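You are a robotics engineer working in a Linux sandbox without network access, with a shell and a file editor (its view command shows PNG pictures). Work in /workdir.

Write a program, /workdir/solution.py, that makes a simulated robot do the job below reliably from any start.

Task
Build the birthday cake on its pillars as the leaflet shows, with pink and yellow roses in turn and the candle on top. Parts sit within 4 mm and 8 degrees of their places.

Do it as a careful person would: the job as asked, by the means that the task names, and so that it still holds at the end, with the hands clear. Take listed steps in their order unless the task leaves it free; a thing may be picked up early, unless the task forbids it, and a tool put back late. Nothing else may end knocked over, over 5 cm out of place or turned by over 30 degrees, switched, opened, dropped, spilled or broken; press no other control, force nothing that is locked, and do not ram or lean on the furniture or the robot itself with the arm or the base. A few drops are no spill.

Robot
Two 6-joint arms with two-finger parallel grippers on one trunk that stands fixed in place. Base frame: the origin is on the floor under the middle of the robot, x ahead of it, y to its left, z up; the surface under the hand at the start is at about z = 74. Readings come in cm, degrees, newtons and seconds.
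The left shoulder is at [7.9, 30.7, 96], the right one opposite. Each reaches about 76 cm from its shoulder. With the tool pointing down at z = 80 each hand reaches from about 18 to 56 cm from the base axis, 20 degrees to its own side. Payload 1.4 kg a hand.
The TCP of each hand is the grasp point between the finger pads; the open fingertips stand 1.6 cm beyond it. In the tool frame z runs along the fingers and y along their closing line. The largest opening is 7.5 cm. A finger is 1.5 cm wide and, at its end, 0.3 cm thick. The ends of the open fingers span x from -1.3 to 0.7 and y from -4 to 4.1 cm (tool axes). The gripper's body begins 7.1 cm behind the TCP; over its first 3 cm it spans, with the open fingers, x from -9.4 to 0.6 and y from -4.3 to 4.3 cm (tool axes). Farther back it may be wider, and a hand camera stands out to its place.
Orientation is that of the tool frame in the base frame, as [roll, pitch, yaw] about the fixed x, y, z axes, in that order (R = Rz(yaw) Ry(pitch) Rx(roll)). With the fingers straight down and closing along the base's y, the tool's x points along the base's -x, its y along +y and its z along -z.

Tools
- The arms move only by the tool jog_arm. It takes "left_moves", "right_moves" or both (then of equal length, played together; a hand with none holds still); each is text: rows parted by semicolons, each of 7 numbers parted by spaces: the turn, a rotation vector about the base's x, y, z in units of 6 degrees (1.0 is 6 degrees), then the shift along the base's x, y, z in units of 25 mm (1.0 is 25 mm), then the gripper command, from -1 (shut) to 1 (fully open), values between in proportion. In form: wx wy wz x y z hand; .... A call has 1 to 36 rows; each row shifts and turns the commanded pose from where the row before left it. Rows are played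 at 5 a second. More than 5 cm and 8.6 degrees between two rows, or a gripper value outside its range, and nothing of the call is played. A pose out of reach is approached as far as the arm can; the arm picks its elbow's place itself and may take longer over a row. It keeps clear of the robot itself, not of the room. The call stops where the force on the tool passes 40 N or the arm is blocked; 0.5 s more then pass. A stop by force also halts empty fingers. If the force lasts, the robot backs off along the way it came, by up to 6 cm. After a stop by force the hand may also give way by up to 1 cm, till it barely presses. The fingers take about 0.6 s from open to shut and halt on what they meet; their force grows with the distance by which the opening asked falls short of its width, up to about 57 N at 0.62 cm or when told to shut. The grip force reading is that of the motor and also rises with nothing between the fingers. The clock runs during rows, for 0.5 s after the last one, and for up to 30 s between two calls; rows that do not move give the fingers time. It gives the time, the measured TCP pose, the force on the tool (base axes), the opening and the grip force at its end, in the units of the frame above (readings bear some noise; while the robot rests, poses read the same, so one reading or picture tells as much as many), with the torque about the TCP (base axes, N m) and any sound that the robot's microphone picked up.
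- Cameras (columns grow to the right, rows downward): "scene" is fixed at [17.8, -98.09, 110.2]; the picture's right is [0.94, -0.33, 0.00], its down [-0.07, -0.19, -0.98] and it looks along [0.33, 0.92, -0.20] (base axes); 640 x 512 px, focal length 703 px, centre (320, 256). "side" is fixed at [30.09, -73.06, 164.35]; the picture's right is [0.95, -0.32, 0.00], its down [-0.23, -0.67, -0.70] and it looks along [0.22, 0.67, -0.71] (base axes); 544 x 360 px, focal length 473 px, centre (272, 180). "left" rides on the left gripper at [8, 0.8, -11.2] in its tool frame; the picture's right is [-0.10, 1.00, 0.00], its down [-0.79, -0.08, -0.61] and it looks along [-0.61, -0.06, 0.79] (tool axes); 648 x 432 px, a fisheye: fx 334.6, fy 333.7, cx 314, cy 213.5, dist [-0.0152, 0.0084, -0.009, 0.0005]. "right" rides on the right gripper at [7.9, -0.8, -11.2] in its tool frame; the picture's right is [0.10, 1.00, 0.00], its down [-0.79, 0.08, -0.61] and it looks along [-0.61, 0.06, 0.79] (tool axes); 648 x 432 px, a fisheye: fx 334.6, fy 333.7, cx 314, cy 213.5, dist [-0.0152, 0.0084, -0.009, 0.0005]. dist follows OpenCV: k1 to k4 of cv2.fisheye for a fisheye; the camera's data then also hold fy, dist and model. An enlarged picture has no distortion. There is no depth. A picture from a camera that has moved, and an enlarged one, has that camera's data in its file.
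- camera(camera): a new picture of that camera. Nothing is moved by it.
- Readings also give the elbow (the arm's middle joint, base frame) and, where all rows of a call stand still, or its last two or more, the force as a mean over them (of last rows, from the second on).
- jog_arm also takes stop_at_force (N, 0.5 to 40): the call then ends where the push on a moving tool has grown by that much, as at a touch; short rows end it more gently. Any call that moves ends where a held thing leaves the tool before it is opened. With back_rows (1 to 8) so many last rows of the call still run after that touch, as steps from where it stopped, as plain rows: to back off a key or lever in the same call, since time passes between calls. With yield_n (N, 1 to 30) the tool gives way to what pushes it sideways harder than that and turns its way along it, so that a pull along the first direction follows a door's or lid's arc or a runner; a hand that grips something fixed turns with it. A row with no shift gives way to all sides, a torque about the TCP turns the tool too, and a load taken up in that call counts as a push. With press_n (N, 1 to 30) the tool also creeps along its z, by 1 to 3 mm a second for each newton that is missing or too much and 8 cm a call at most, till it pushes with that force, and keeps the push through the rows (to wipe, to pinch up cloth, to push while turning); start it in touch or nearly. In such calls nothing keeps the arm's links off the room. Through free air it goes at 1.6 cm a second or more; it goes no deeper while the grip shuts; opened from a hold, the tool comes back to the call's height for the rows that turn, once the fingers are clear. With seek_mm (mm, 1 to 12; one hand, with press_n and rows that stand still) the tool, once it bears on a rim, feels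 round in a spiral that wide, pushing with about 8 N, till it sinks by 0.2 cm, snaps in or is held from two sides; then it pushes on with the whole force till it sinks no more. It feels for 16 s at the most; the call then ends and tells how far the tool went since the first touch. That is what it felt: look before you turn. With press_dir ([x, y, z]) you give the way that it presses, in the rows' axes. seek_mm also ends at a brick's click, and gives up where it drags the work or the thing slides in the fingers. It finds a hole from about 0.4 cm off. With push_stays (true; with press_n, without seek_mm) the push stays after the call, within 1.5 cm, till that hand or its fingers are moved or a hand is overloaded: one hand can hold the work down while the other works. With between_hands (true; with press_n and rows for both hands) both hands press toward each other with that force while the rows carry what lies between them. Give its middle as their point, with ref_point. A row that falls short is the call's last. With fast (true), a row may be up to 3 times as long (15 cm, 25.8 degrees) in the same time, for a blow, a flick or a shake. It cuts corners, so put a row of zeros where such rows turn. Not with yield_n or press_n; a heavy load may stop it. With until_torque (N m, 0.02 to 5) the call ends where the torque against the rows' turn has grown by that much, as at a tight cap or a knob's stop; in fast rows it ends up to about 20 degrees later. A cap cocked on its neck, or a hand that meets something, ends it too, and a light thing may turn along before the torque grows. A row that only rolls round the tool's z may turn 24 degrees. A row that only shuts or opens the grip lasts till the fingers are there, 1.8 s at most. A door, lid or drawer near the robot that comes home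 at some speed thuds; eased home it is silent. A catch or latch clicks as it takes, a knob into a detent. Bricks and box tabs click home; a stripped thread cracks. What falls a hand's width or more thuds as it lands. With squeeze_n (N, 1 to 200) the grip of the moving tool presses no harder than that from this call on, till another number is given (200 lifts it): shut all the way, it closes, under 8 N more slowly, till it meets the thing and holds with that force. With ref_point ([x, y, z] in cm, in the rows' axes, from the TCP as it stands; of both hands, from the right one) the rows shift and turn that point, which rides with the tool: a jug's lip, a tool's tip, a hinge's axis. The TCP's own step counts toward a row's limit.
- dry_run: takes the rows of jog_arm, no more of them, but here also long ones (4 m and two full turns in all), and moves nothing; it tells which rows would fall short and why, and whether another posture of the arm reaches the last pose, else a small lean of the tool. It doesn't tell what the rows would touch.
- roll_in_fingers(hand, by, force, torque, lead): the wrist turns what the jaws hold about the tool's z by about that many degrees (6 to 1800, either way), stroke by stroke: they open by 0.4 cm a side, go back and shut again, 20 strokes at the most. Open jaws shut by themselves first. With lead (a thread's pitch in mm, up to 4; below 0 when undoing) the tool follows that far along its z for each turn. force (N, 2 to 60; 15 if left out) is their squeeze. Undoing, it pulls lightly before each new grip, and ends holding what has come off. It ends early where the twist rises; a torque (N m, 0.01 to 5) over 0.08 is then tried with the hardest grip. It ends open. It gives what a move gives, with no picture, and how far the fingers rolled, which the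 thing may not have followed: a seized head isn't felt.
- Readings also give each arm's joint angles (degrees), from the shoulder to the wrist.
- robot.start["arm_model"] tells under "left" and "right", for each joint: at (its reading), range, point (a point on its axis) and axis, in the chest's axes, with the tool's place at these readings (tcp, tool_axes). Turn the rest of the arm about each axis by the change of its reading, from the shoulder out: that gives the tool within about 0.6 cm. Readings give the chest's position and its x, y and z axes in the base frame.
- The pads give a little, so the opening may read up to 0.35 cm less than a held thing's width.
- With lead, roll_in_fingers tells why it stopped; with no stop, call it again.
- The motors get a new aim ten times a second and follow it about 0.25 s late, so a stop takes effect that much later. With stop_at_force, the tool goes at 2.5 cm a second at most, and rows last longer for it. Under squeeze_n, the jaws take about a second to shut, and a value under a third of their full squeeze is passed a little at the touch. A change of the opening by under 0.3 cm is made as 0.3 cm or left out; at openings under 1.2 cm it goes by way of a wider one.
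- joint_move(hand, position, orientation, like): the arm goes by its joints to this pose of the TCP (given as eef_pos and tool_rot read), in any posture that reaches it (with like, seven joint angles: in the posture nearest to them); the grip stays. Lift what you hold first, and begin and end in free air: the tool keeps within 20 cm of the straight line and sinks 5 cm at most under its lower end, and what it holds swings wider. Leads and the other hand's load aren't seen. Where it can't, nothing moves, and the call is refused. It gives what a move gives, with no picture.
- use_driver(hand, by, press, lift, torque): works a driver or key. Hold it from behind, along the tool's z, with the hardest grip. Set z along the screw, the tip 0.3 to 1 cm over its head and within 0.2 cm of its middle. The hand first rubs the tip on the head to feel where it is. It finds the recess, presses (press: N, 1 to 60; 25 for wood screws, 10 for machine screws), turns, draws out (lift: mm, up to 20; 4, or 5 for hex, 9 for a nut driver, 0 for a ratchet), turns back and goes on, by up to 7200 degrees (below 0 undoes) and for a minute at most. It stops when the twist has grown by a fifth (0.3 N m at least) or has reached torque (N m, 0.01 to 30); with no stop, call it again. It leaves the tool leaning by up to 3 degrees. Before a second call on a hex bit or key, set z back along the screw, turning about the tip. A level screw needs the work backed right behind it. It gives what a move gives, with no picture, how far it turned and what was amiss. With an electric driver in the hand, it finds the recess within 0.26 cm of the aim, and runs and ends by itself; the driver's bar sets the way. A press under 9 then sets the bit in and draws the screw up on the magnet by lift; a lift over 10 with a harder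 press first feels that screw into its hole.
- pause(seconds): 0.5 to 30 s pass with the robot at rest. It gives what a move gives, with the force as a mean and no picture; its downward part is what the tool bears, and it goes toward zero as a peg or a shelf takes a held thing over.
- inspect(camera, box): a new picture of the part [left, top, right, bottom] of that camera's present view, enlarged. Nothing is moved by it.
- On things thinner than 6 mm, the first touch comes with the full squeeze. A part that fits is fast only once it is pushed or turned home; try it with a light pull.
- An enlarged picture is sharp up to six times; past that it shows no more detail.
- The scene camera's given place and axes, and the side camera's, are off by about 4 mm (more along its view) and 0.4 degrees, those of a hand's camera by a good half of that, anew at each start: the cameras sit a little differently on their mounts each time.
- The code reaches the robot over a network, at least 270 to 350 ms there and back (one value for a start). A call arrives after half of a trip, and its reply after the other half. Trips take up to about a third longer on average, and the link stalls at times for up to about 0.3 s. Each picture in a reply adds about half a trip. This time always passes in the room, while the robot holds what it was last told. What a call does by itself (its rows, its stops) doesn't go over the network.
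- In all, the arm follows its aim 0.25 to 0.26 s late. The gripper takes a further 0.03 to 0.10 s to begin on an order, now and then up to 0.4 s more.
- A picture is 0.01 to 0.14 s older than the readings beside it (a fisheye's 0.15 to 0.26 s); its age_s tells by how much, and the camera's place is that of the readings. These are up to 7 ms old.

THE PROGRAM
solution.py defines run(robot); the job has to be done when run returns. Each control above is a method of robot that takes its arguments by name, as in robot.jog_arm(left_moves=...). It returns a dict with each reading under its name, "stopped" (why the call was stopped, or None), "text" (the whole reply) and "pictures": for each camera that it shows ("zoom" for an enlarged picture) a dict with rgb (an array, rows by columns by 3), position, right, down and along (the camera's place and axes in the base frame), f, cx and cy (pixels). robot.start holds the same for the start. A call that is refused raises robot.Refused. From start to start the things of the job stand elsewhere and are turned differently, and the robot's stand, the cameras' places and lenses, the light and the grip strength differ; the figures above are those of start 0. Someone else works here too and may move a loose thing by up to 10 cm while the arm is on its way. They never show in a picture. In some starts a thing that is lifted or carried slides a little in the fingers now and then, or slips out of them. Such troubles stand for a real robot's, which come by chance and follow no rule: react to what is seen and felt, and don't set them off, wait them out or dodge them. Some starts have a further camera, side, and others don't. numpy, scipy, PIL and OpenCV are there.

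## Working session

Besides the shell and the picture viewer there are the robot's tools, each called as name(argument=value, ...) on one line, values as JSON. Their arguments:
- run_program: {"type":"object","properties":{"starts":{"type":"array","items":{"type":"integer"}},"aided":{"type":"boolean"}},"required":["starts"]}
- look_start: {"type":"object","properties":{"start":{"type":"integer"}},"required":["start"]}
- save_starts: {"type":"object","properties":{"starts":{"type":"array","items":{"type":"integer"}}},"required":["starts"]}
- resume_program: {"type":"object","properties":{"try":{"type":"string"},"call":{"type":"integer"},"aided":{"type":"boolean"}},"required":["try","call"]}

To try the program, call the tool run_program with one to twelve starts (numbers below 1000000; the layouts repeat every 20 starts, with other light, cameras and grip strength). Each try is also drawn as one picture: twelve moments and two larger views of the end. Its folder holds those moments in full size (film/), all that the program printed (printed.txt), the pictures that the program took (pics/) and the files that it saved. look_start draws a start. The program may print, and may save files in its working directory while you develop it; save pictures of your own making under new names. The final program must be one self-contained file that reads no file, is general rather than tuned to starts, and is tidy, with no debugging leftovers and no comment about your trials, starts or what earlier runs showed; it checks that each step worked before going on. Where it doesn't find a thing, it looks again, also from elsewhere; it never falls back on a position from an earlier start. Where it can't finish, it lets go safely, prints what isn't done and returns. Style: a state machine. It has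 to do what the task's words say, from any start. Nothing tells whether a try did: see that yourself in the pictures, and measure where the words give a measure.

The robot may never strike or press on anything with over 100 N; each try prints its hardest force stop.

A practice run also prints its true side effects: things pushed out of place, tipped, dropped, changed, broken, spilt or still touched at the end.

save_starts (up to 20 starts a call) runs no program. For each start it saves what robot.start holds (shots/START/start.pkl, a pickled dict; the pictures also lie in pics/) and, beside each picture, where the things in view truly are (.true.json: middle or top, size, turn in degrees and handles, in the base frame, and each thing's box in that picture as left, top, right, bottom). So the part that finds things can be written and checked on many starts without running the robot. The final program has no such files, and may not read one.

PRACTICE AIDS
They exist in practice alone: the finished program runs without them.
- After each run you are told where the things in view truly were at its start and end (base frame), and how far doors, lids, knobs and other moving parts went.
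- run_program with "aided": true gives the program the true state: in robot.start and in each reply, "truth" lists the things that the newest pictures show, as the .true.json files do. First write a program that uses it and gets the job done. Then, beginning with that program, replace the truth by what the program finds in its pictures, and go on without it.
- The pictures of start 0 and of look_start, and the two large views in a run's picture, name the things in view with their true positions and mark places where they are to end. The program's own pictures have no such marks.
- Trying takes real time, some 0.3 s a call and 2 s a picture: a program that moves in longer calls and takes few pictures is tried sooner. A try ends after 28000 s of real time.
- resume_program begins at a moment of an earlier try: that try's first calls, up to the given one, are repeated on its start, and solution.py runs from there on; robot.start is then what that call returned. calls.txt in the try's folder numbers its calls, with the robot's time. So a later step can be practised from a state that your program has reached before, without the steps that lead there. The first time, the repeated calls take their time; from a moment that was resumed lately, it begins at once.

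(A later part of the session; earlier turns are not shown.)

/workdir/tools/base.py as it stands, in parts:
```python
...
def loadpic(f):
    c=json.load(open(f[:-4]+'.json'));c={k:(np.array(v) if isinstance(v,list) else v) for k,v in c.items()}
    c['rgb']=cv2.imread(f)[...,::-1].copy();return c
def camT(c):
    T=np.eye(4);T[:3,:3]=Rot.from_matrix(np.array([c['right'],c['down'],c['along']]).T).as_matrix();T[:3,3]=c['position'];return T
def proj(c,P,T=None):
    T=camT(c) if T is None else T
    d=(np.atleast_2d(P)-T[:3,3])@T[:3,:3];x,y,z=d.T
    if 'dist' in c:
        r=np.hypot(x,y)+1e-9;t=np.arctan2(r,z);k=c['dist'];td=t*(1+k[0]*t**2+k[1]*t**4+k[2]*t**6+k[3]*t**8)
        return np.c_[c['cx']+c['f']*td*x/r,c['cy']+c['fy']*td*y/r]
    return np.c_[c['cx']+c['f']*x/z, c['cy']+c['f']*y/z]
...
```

View /tmp/m.png

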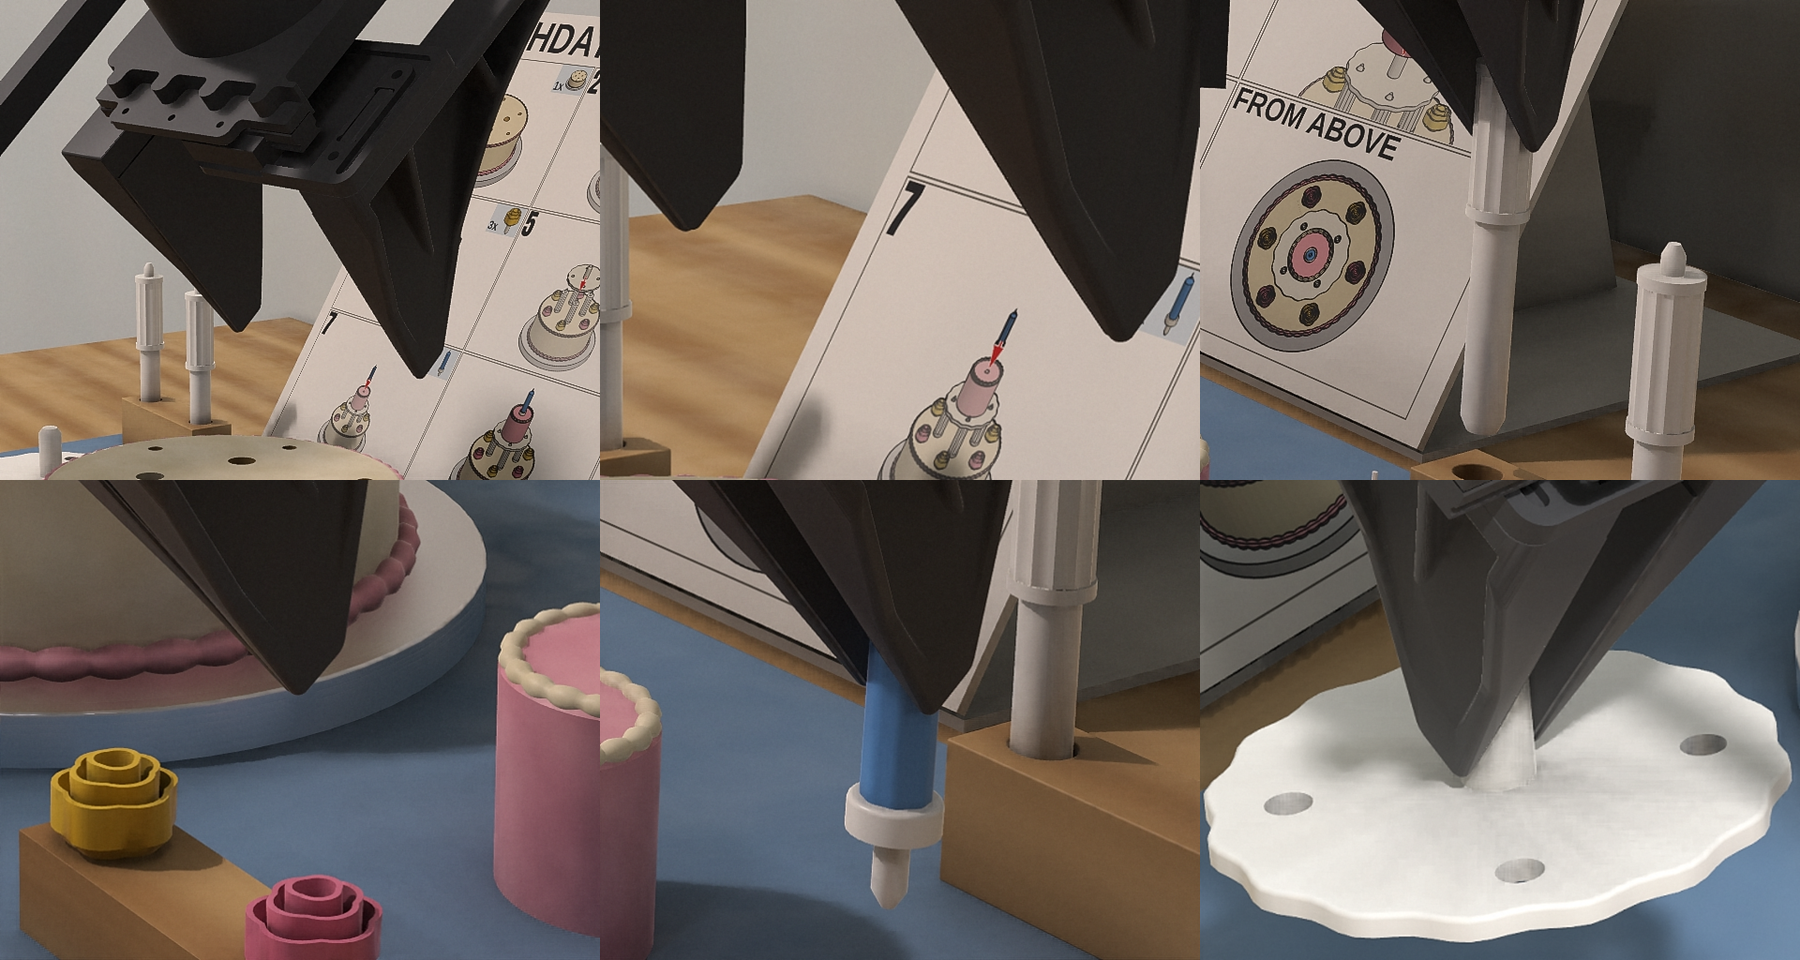

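View /tmp/m2.png

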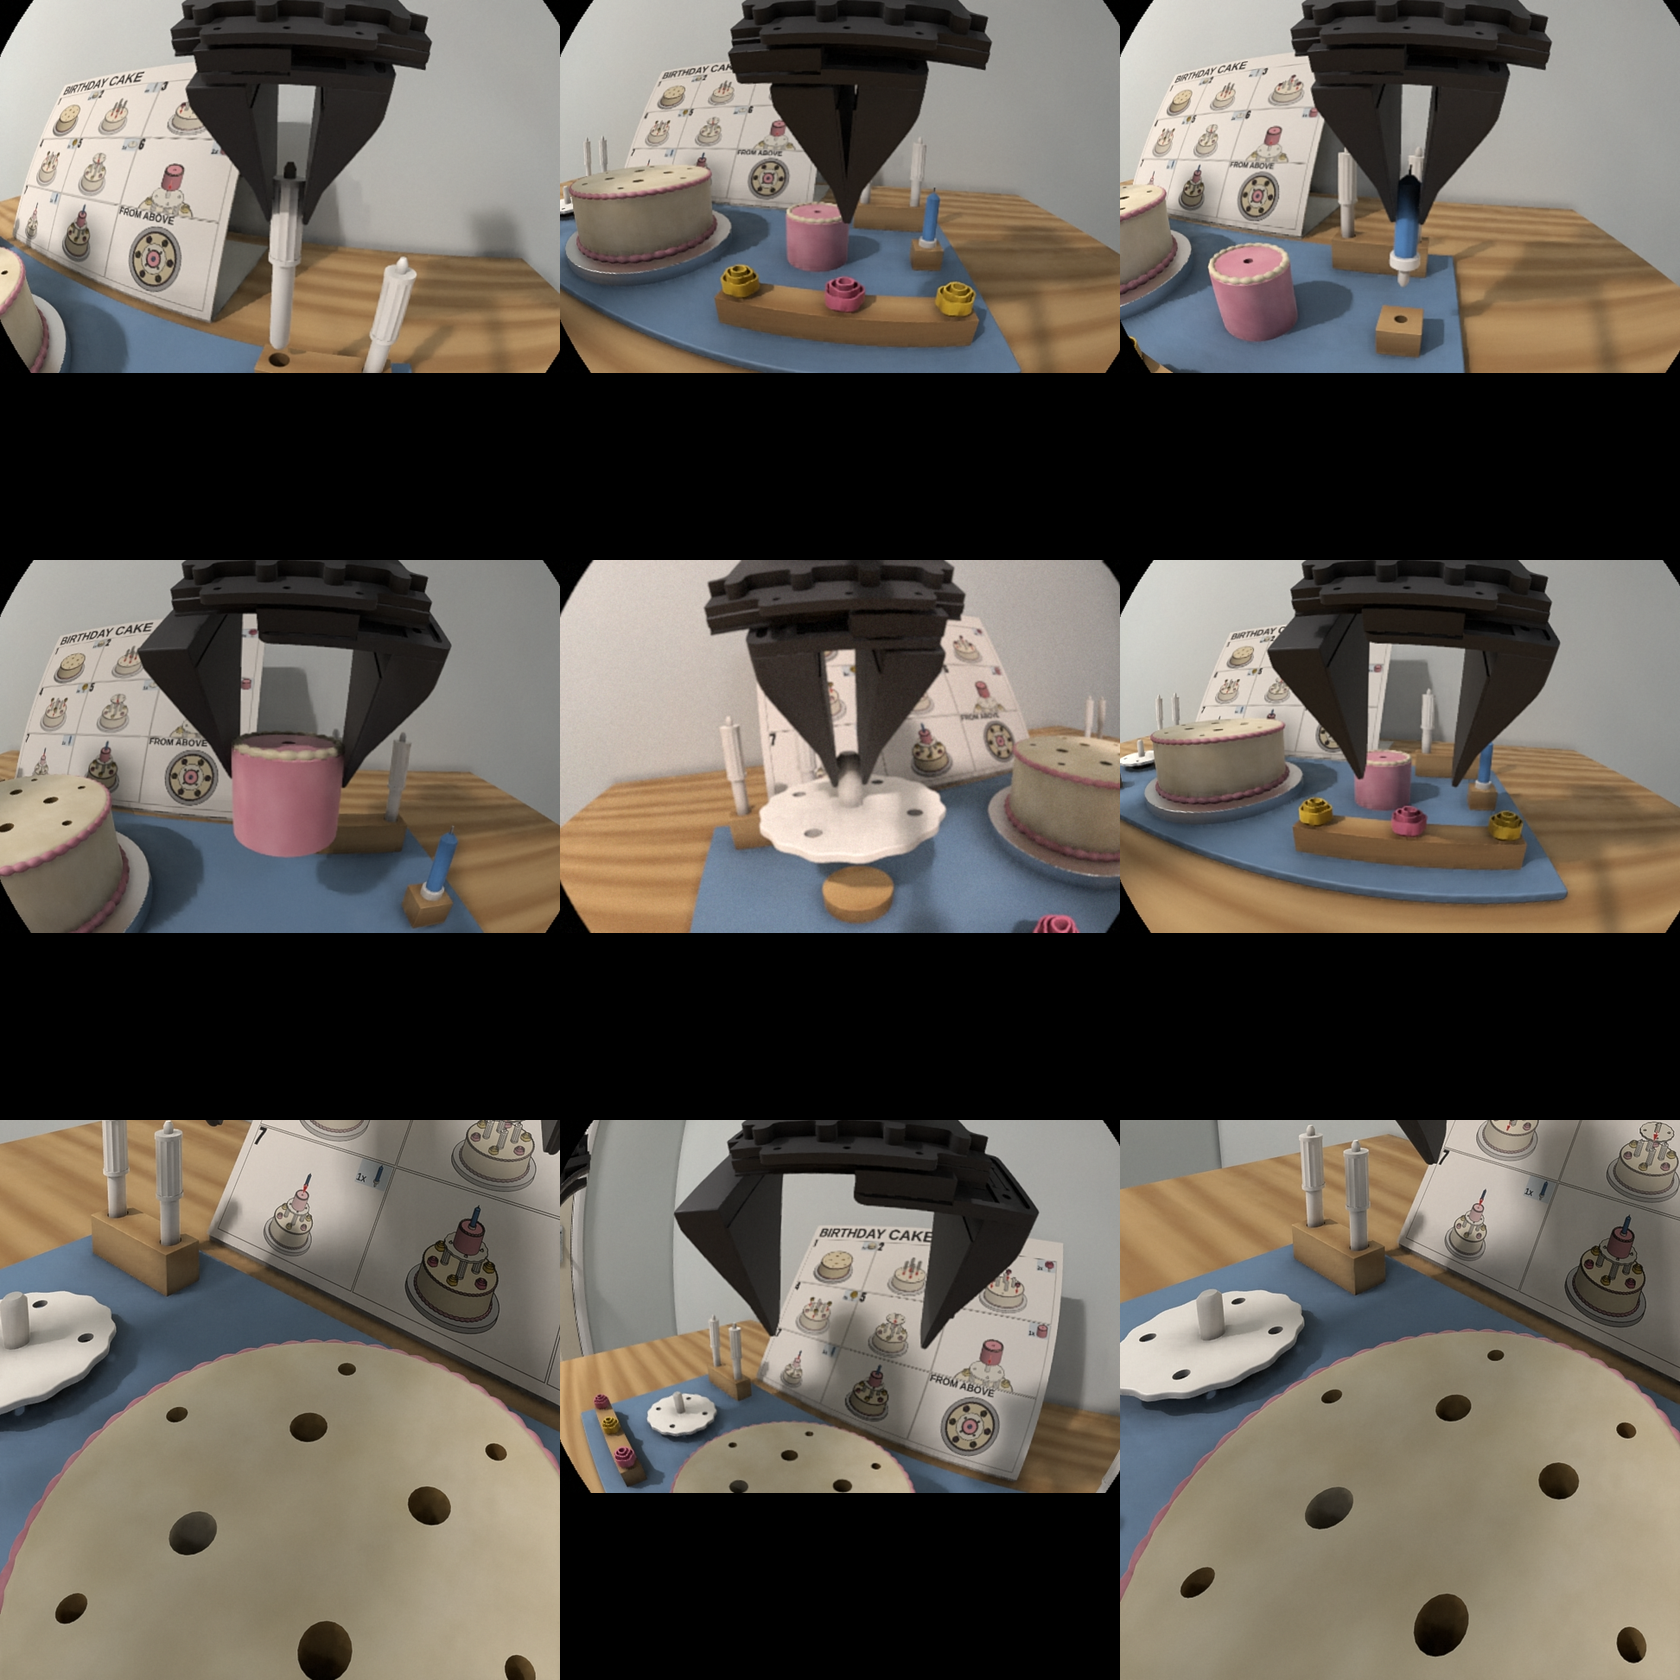

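```bash
cd /workdir; cat > /tmp/a.py <<'E'
import sys;sys.path.insert(0,'tools')
from base import *
L=pickle.load(open('runs/005_start1/log.pkl','rb'));M=pickle.load(open('runs/005_start19/log.pkl','rb'))
def rect(c,p,anchor,w,z0,z1,k=75):
    # anchor: pixel that shows point p
    p=np.array(p);d=p-c['position'];r=np.cross(d,[0,0,1]);r/=np.linalg.norm(r)
    xs=np.arange(-w,w,1/k);zs=np.arange(z1,z0,-1/k);X,Zz=np.meshgrid(xs,zs)
    P=p+X[...,None]*r+Zz[...,None]*np.array([0,0,1]);uv=proj(c,P.reshape(-1,3))-proj(c,p)+anchor
    uv=uv.reshape(*X.shape,2).astype(np.float32);im=cv2.remap(c['rgb'],uv[...,0],uv[...,1],cv2.INTER_CUBIC)
    for z in np.arange(np.ceil(z0*2)/2,z1,.5):
        y=int((z1-z)*k);im[y,::6]=(255,0,0)
        if z%1==0:cv2.putText(im,'%d'%z,(0,y),0,.5,(255,255,0))
    for x in np.arange(-6,6,.5):
        if abs(x)<w: im[::6,int((x+w)*k)]=(255,0,0)
    print('elev',np.degrees(np.arctan2(-d[2],np.hypot(*d[:2]))))
    return im
g=lambda L,t:[l['pic'] for l in L if l['tag']==t and l['cam']=='scene'][0]
s=640/600
ims=[rect(g(L,'pillar_up'),(65.3,-23,79.2),np.array([282,429])*s,1.5,-.5,11.6),rect(loadpic('runs/002_start1/pics/005_zoom.png'),(65.3,-29,86.1),np.array([420,57]),1.5,-11.6,.5),
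rect(g(L,'candle_up'),(55.3,-29,79.3),np.array([289,426])*s,1.5,-.5,4),rect(loadpic('runs/002_start1/pics/006_zoom.png'),(55.3,-29,77),np.array([426,341]),2,-3,6),rect(g(L,'rose_up'),(45.3,-16,78.4),np.array([116,281])*s,2,-3,1,150),rect(loadpic('runs/002_start19/pics/003_zoom.png'),(55.3,22,76.4),np.array([330,286]),5,-3,3.5)]
W=np.zeros((1100,1750,3),np.uint8)
for im,(x,y) in zip(ims,[(0,0),(230,0),(460,0),(690,0),(1000,0),(1000,605)]):W[y:y+im.shape[0],x:x+im.shape[1]]=im
cv2.imwrite('/tmp/m.png',W[...,::-1])
for l in L:
    if l['tag'].endswith('_up') and l['cam']=='scene': print(l['tag'],[(t['centre'],t['tilt'],t['foot_top_z']) for t in l['truth'] if t['tilt']>0 or t['foot_top_z'][0]>77])
E
python3 /tmp/a.py
```

```text
elev 20.78661534155778
elev 16.890881032648576
elev 24.024844189242287Traceback (most recent call last):
  File "/tmp/a.py", line 20, in <module>
    rect(g(L,'candle_up'),(55.3,-29,79.3),np.array([289,426])*s,1.5,-.5,4),rect(loadpic('runs/002_start1/pics/006_zoom.png'),(55.3,-29,77),np.array([426,341]),2,-3,6),rect(g(L,'rose_up'),(45.3,-16,78.4),np.array([116,281])*s,2,-3,1,150),rect(loadpic('runs/002_start19/pics/003_zoom.png'),(55.3,22,76.4),np.array([330,286]),5,-3,3.5)]
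                                                                           ~~~~^^^^^^^^^^^^^^^^^^^^^^^^^^^^^^^^^^^^^^^^^^^^^^^^^^^^^^^^^^^^^^^^^^^^^^^^^^^^^^^^^^^^^^^
  File "/tmp/a.py", line 11, in rect
    y=int((z1-z)*k);im[y,::6]=(255,0,0)
                    ~~^^^^^^^
IndexError: index 675 is out of bounds for axis 0 with size 675
```

View /tmp/m.png

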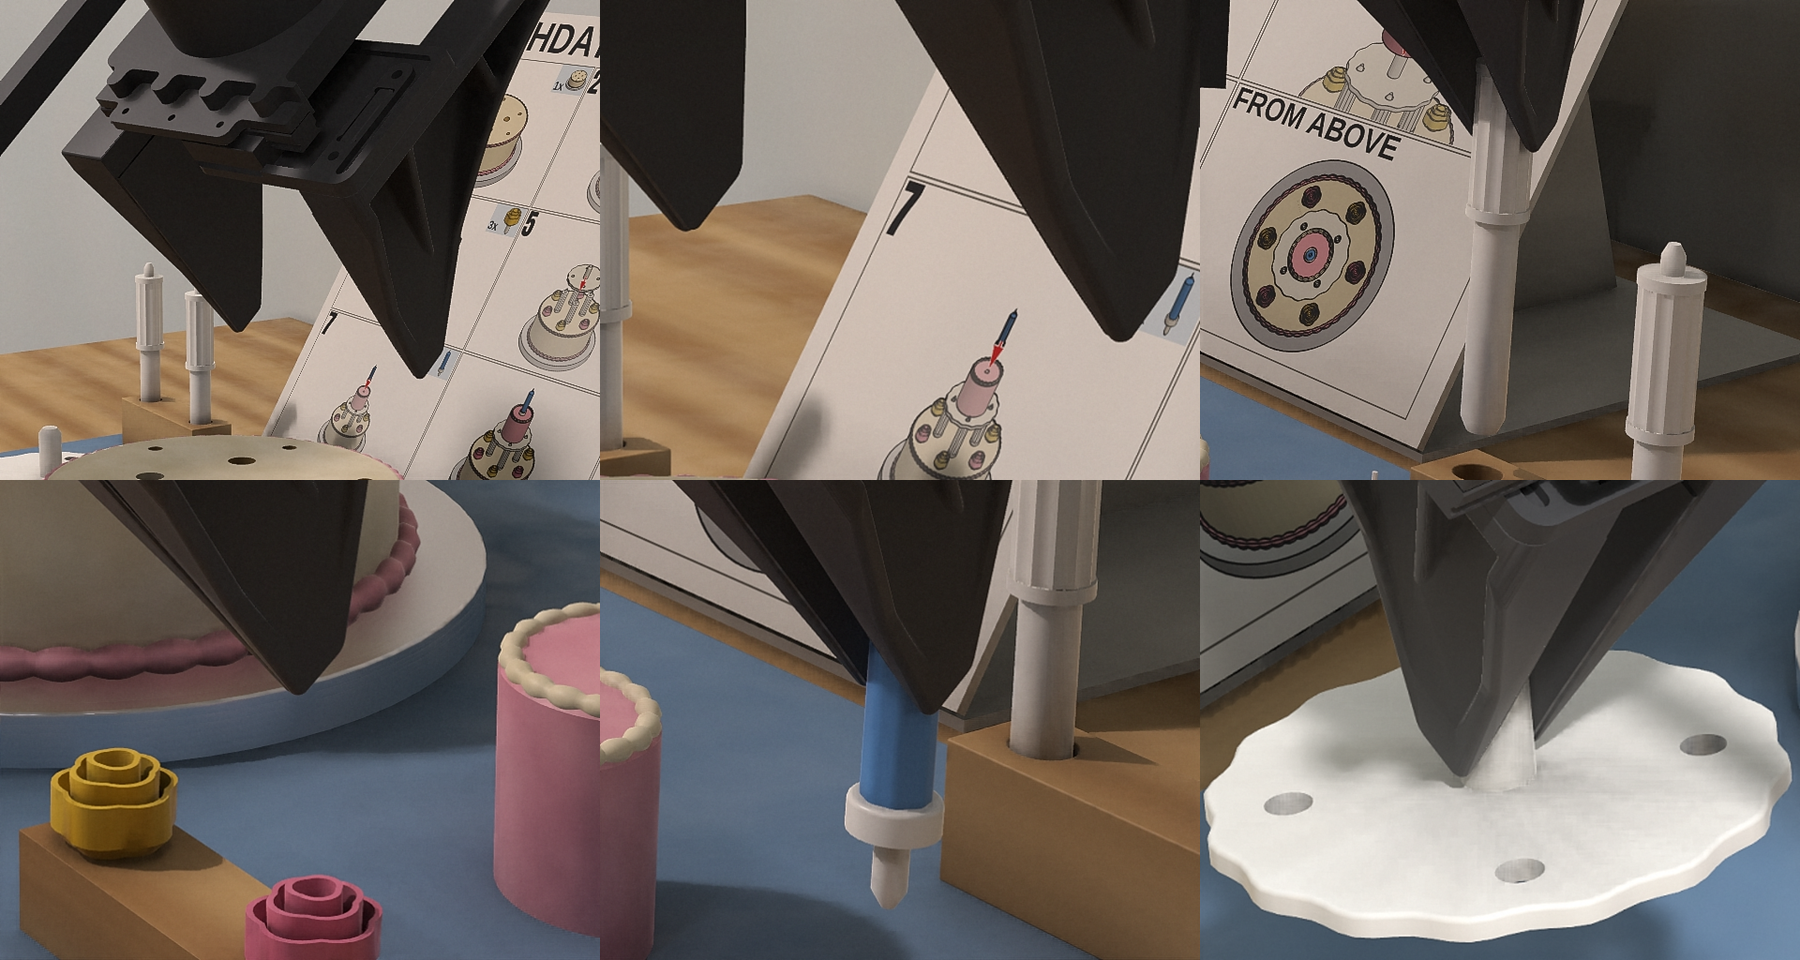

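```bash
cd /workdir; rm /tmp/m.png; sed -i 's/y=int((z1-z)\*k);/y=min(len(im)-1,int((z1-z)*k));/' /tmp/a.py; python3 /tmp/a.py
```

```text
elev 20.78661534155778
elev 16.890881032648576
elev 24.024844189242287
elev 25.72285746888138
elev 23.424778893475757
elev 31.395850438469992
pillar_up [([65.5, -23.0, 84.7], 1, [79.0, 90.3])]
rose_up []
candle_up [([55.3, -29.1, 82.3], 1, [79.2, 85.4])]
tier_up [([55.2, -19.0, 84.6], 0, [82.3, 86.8])]
plate_up [([55.0, 22.1, 83.0], 0, [81.5, 84.6])]
```

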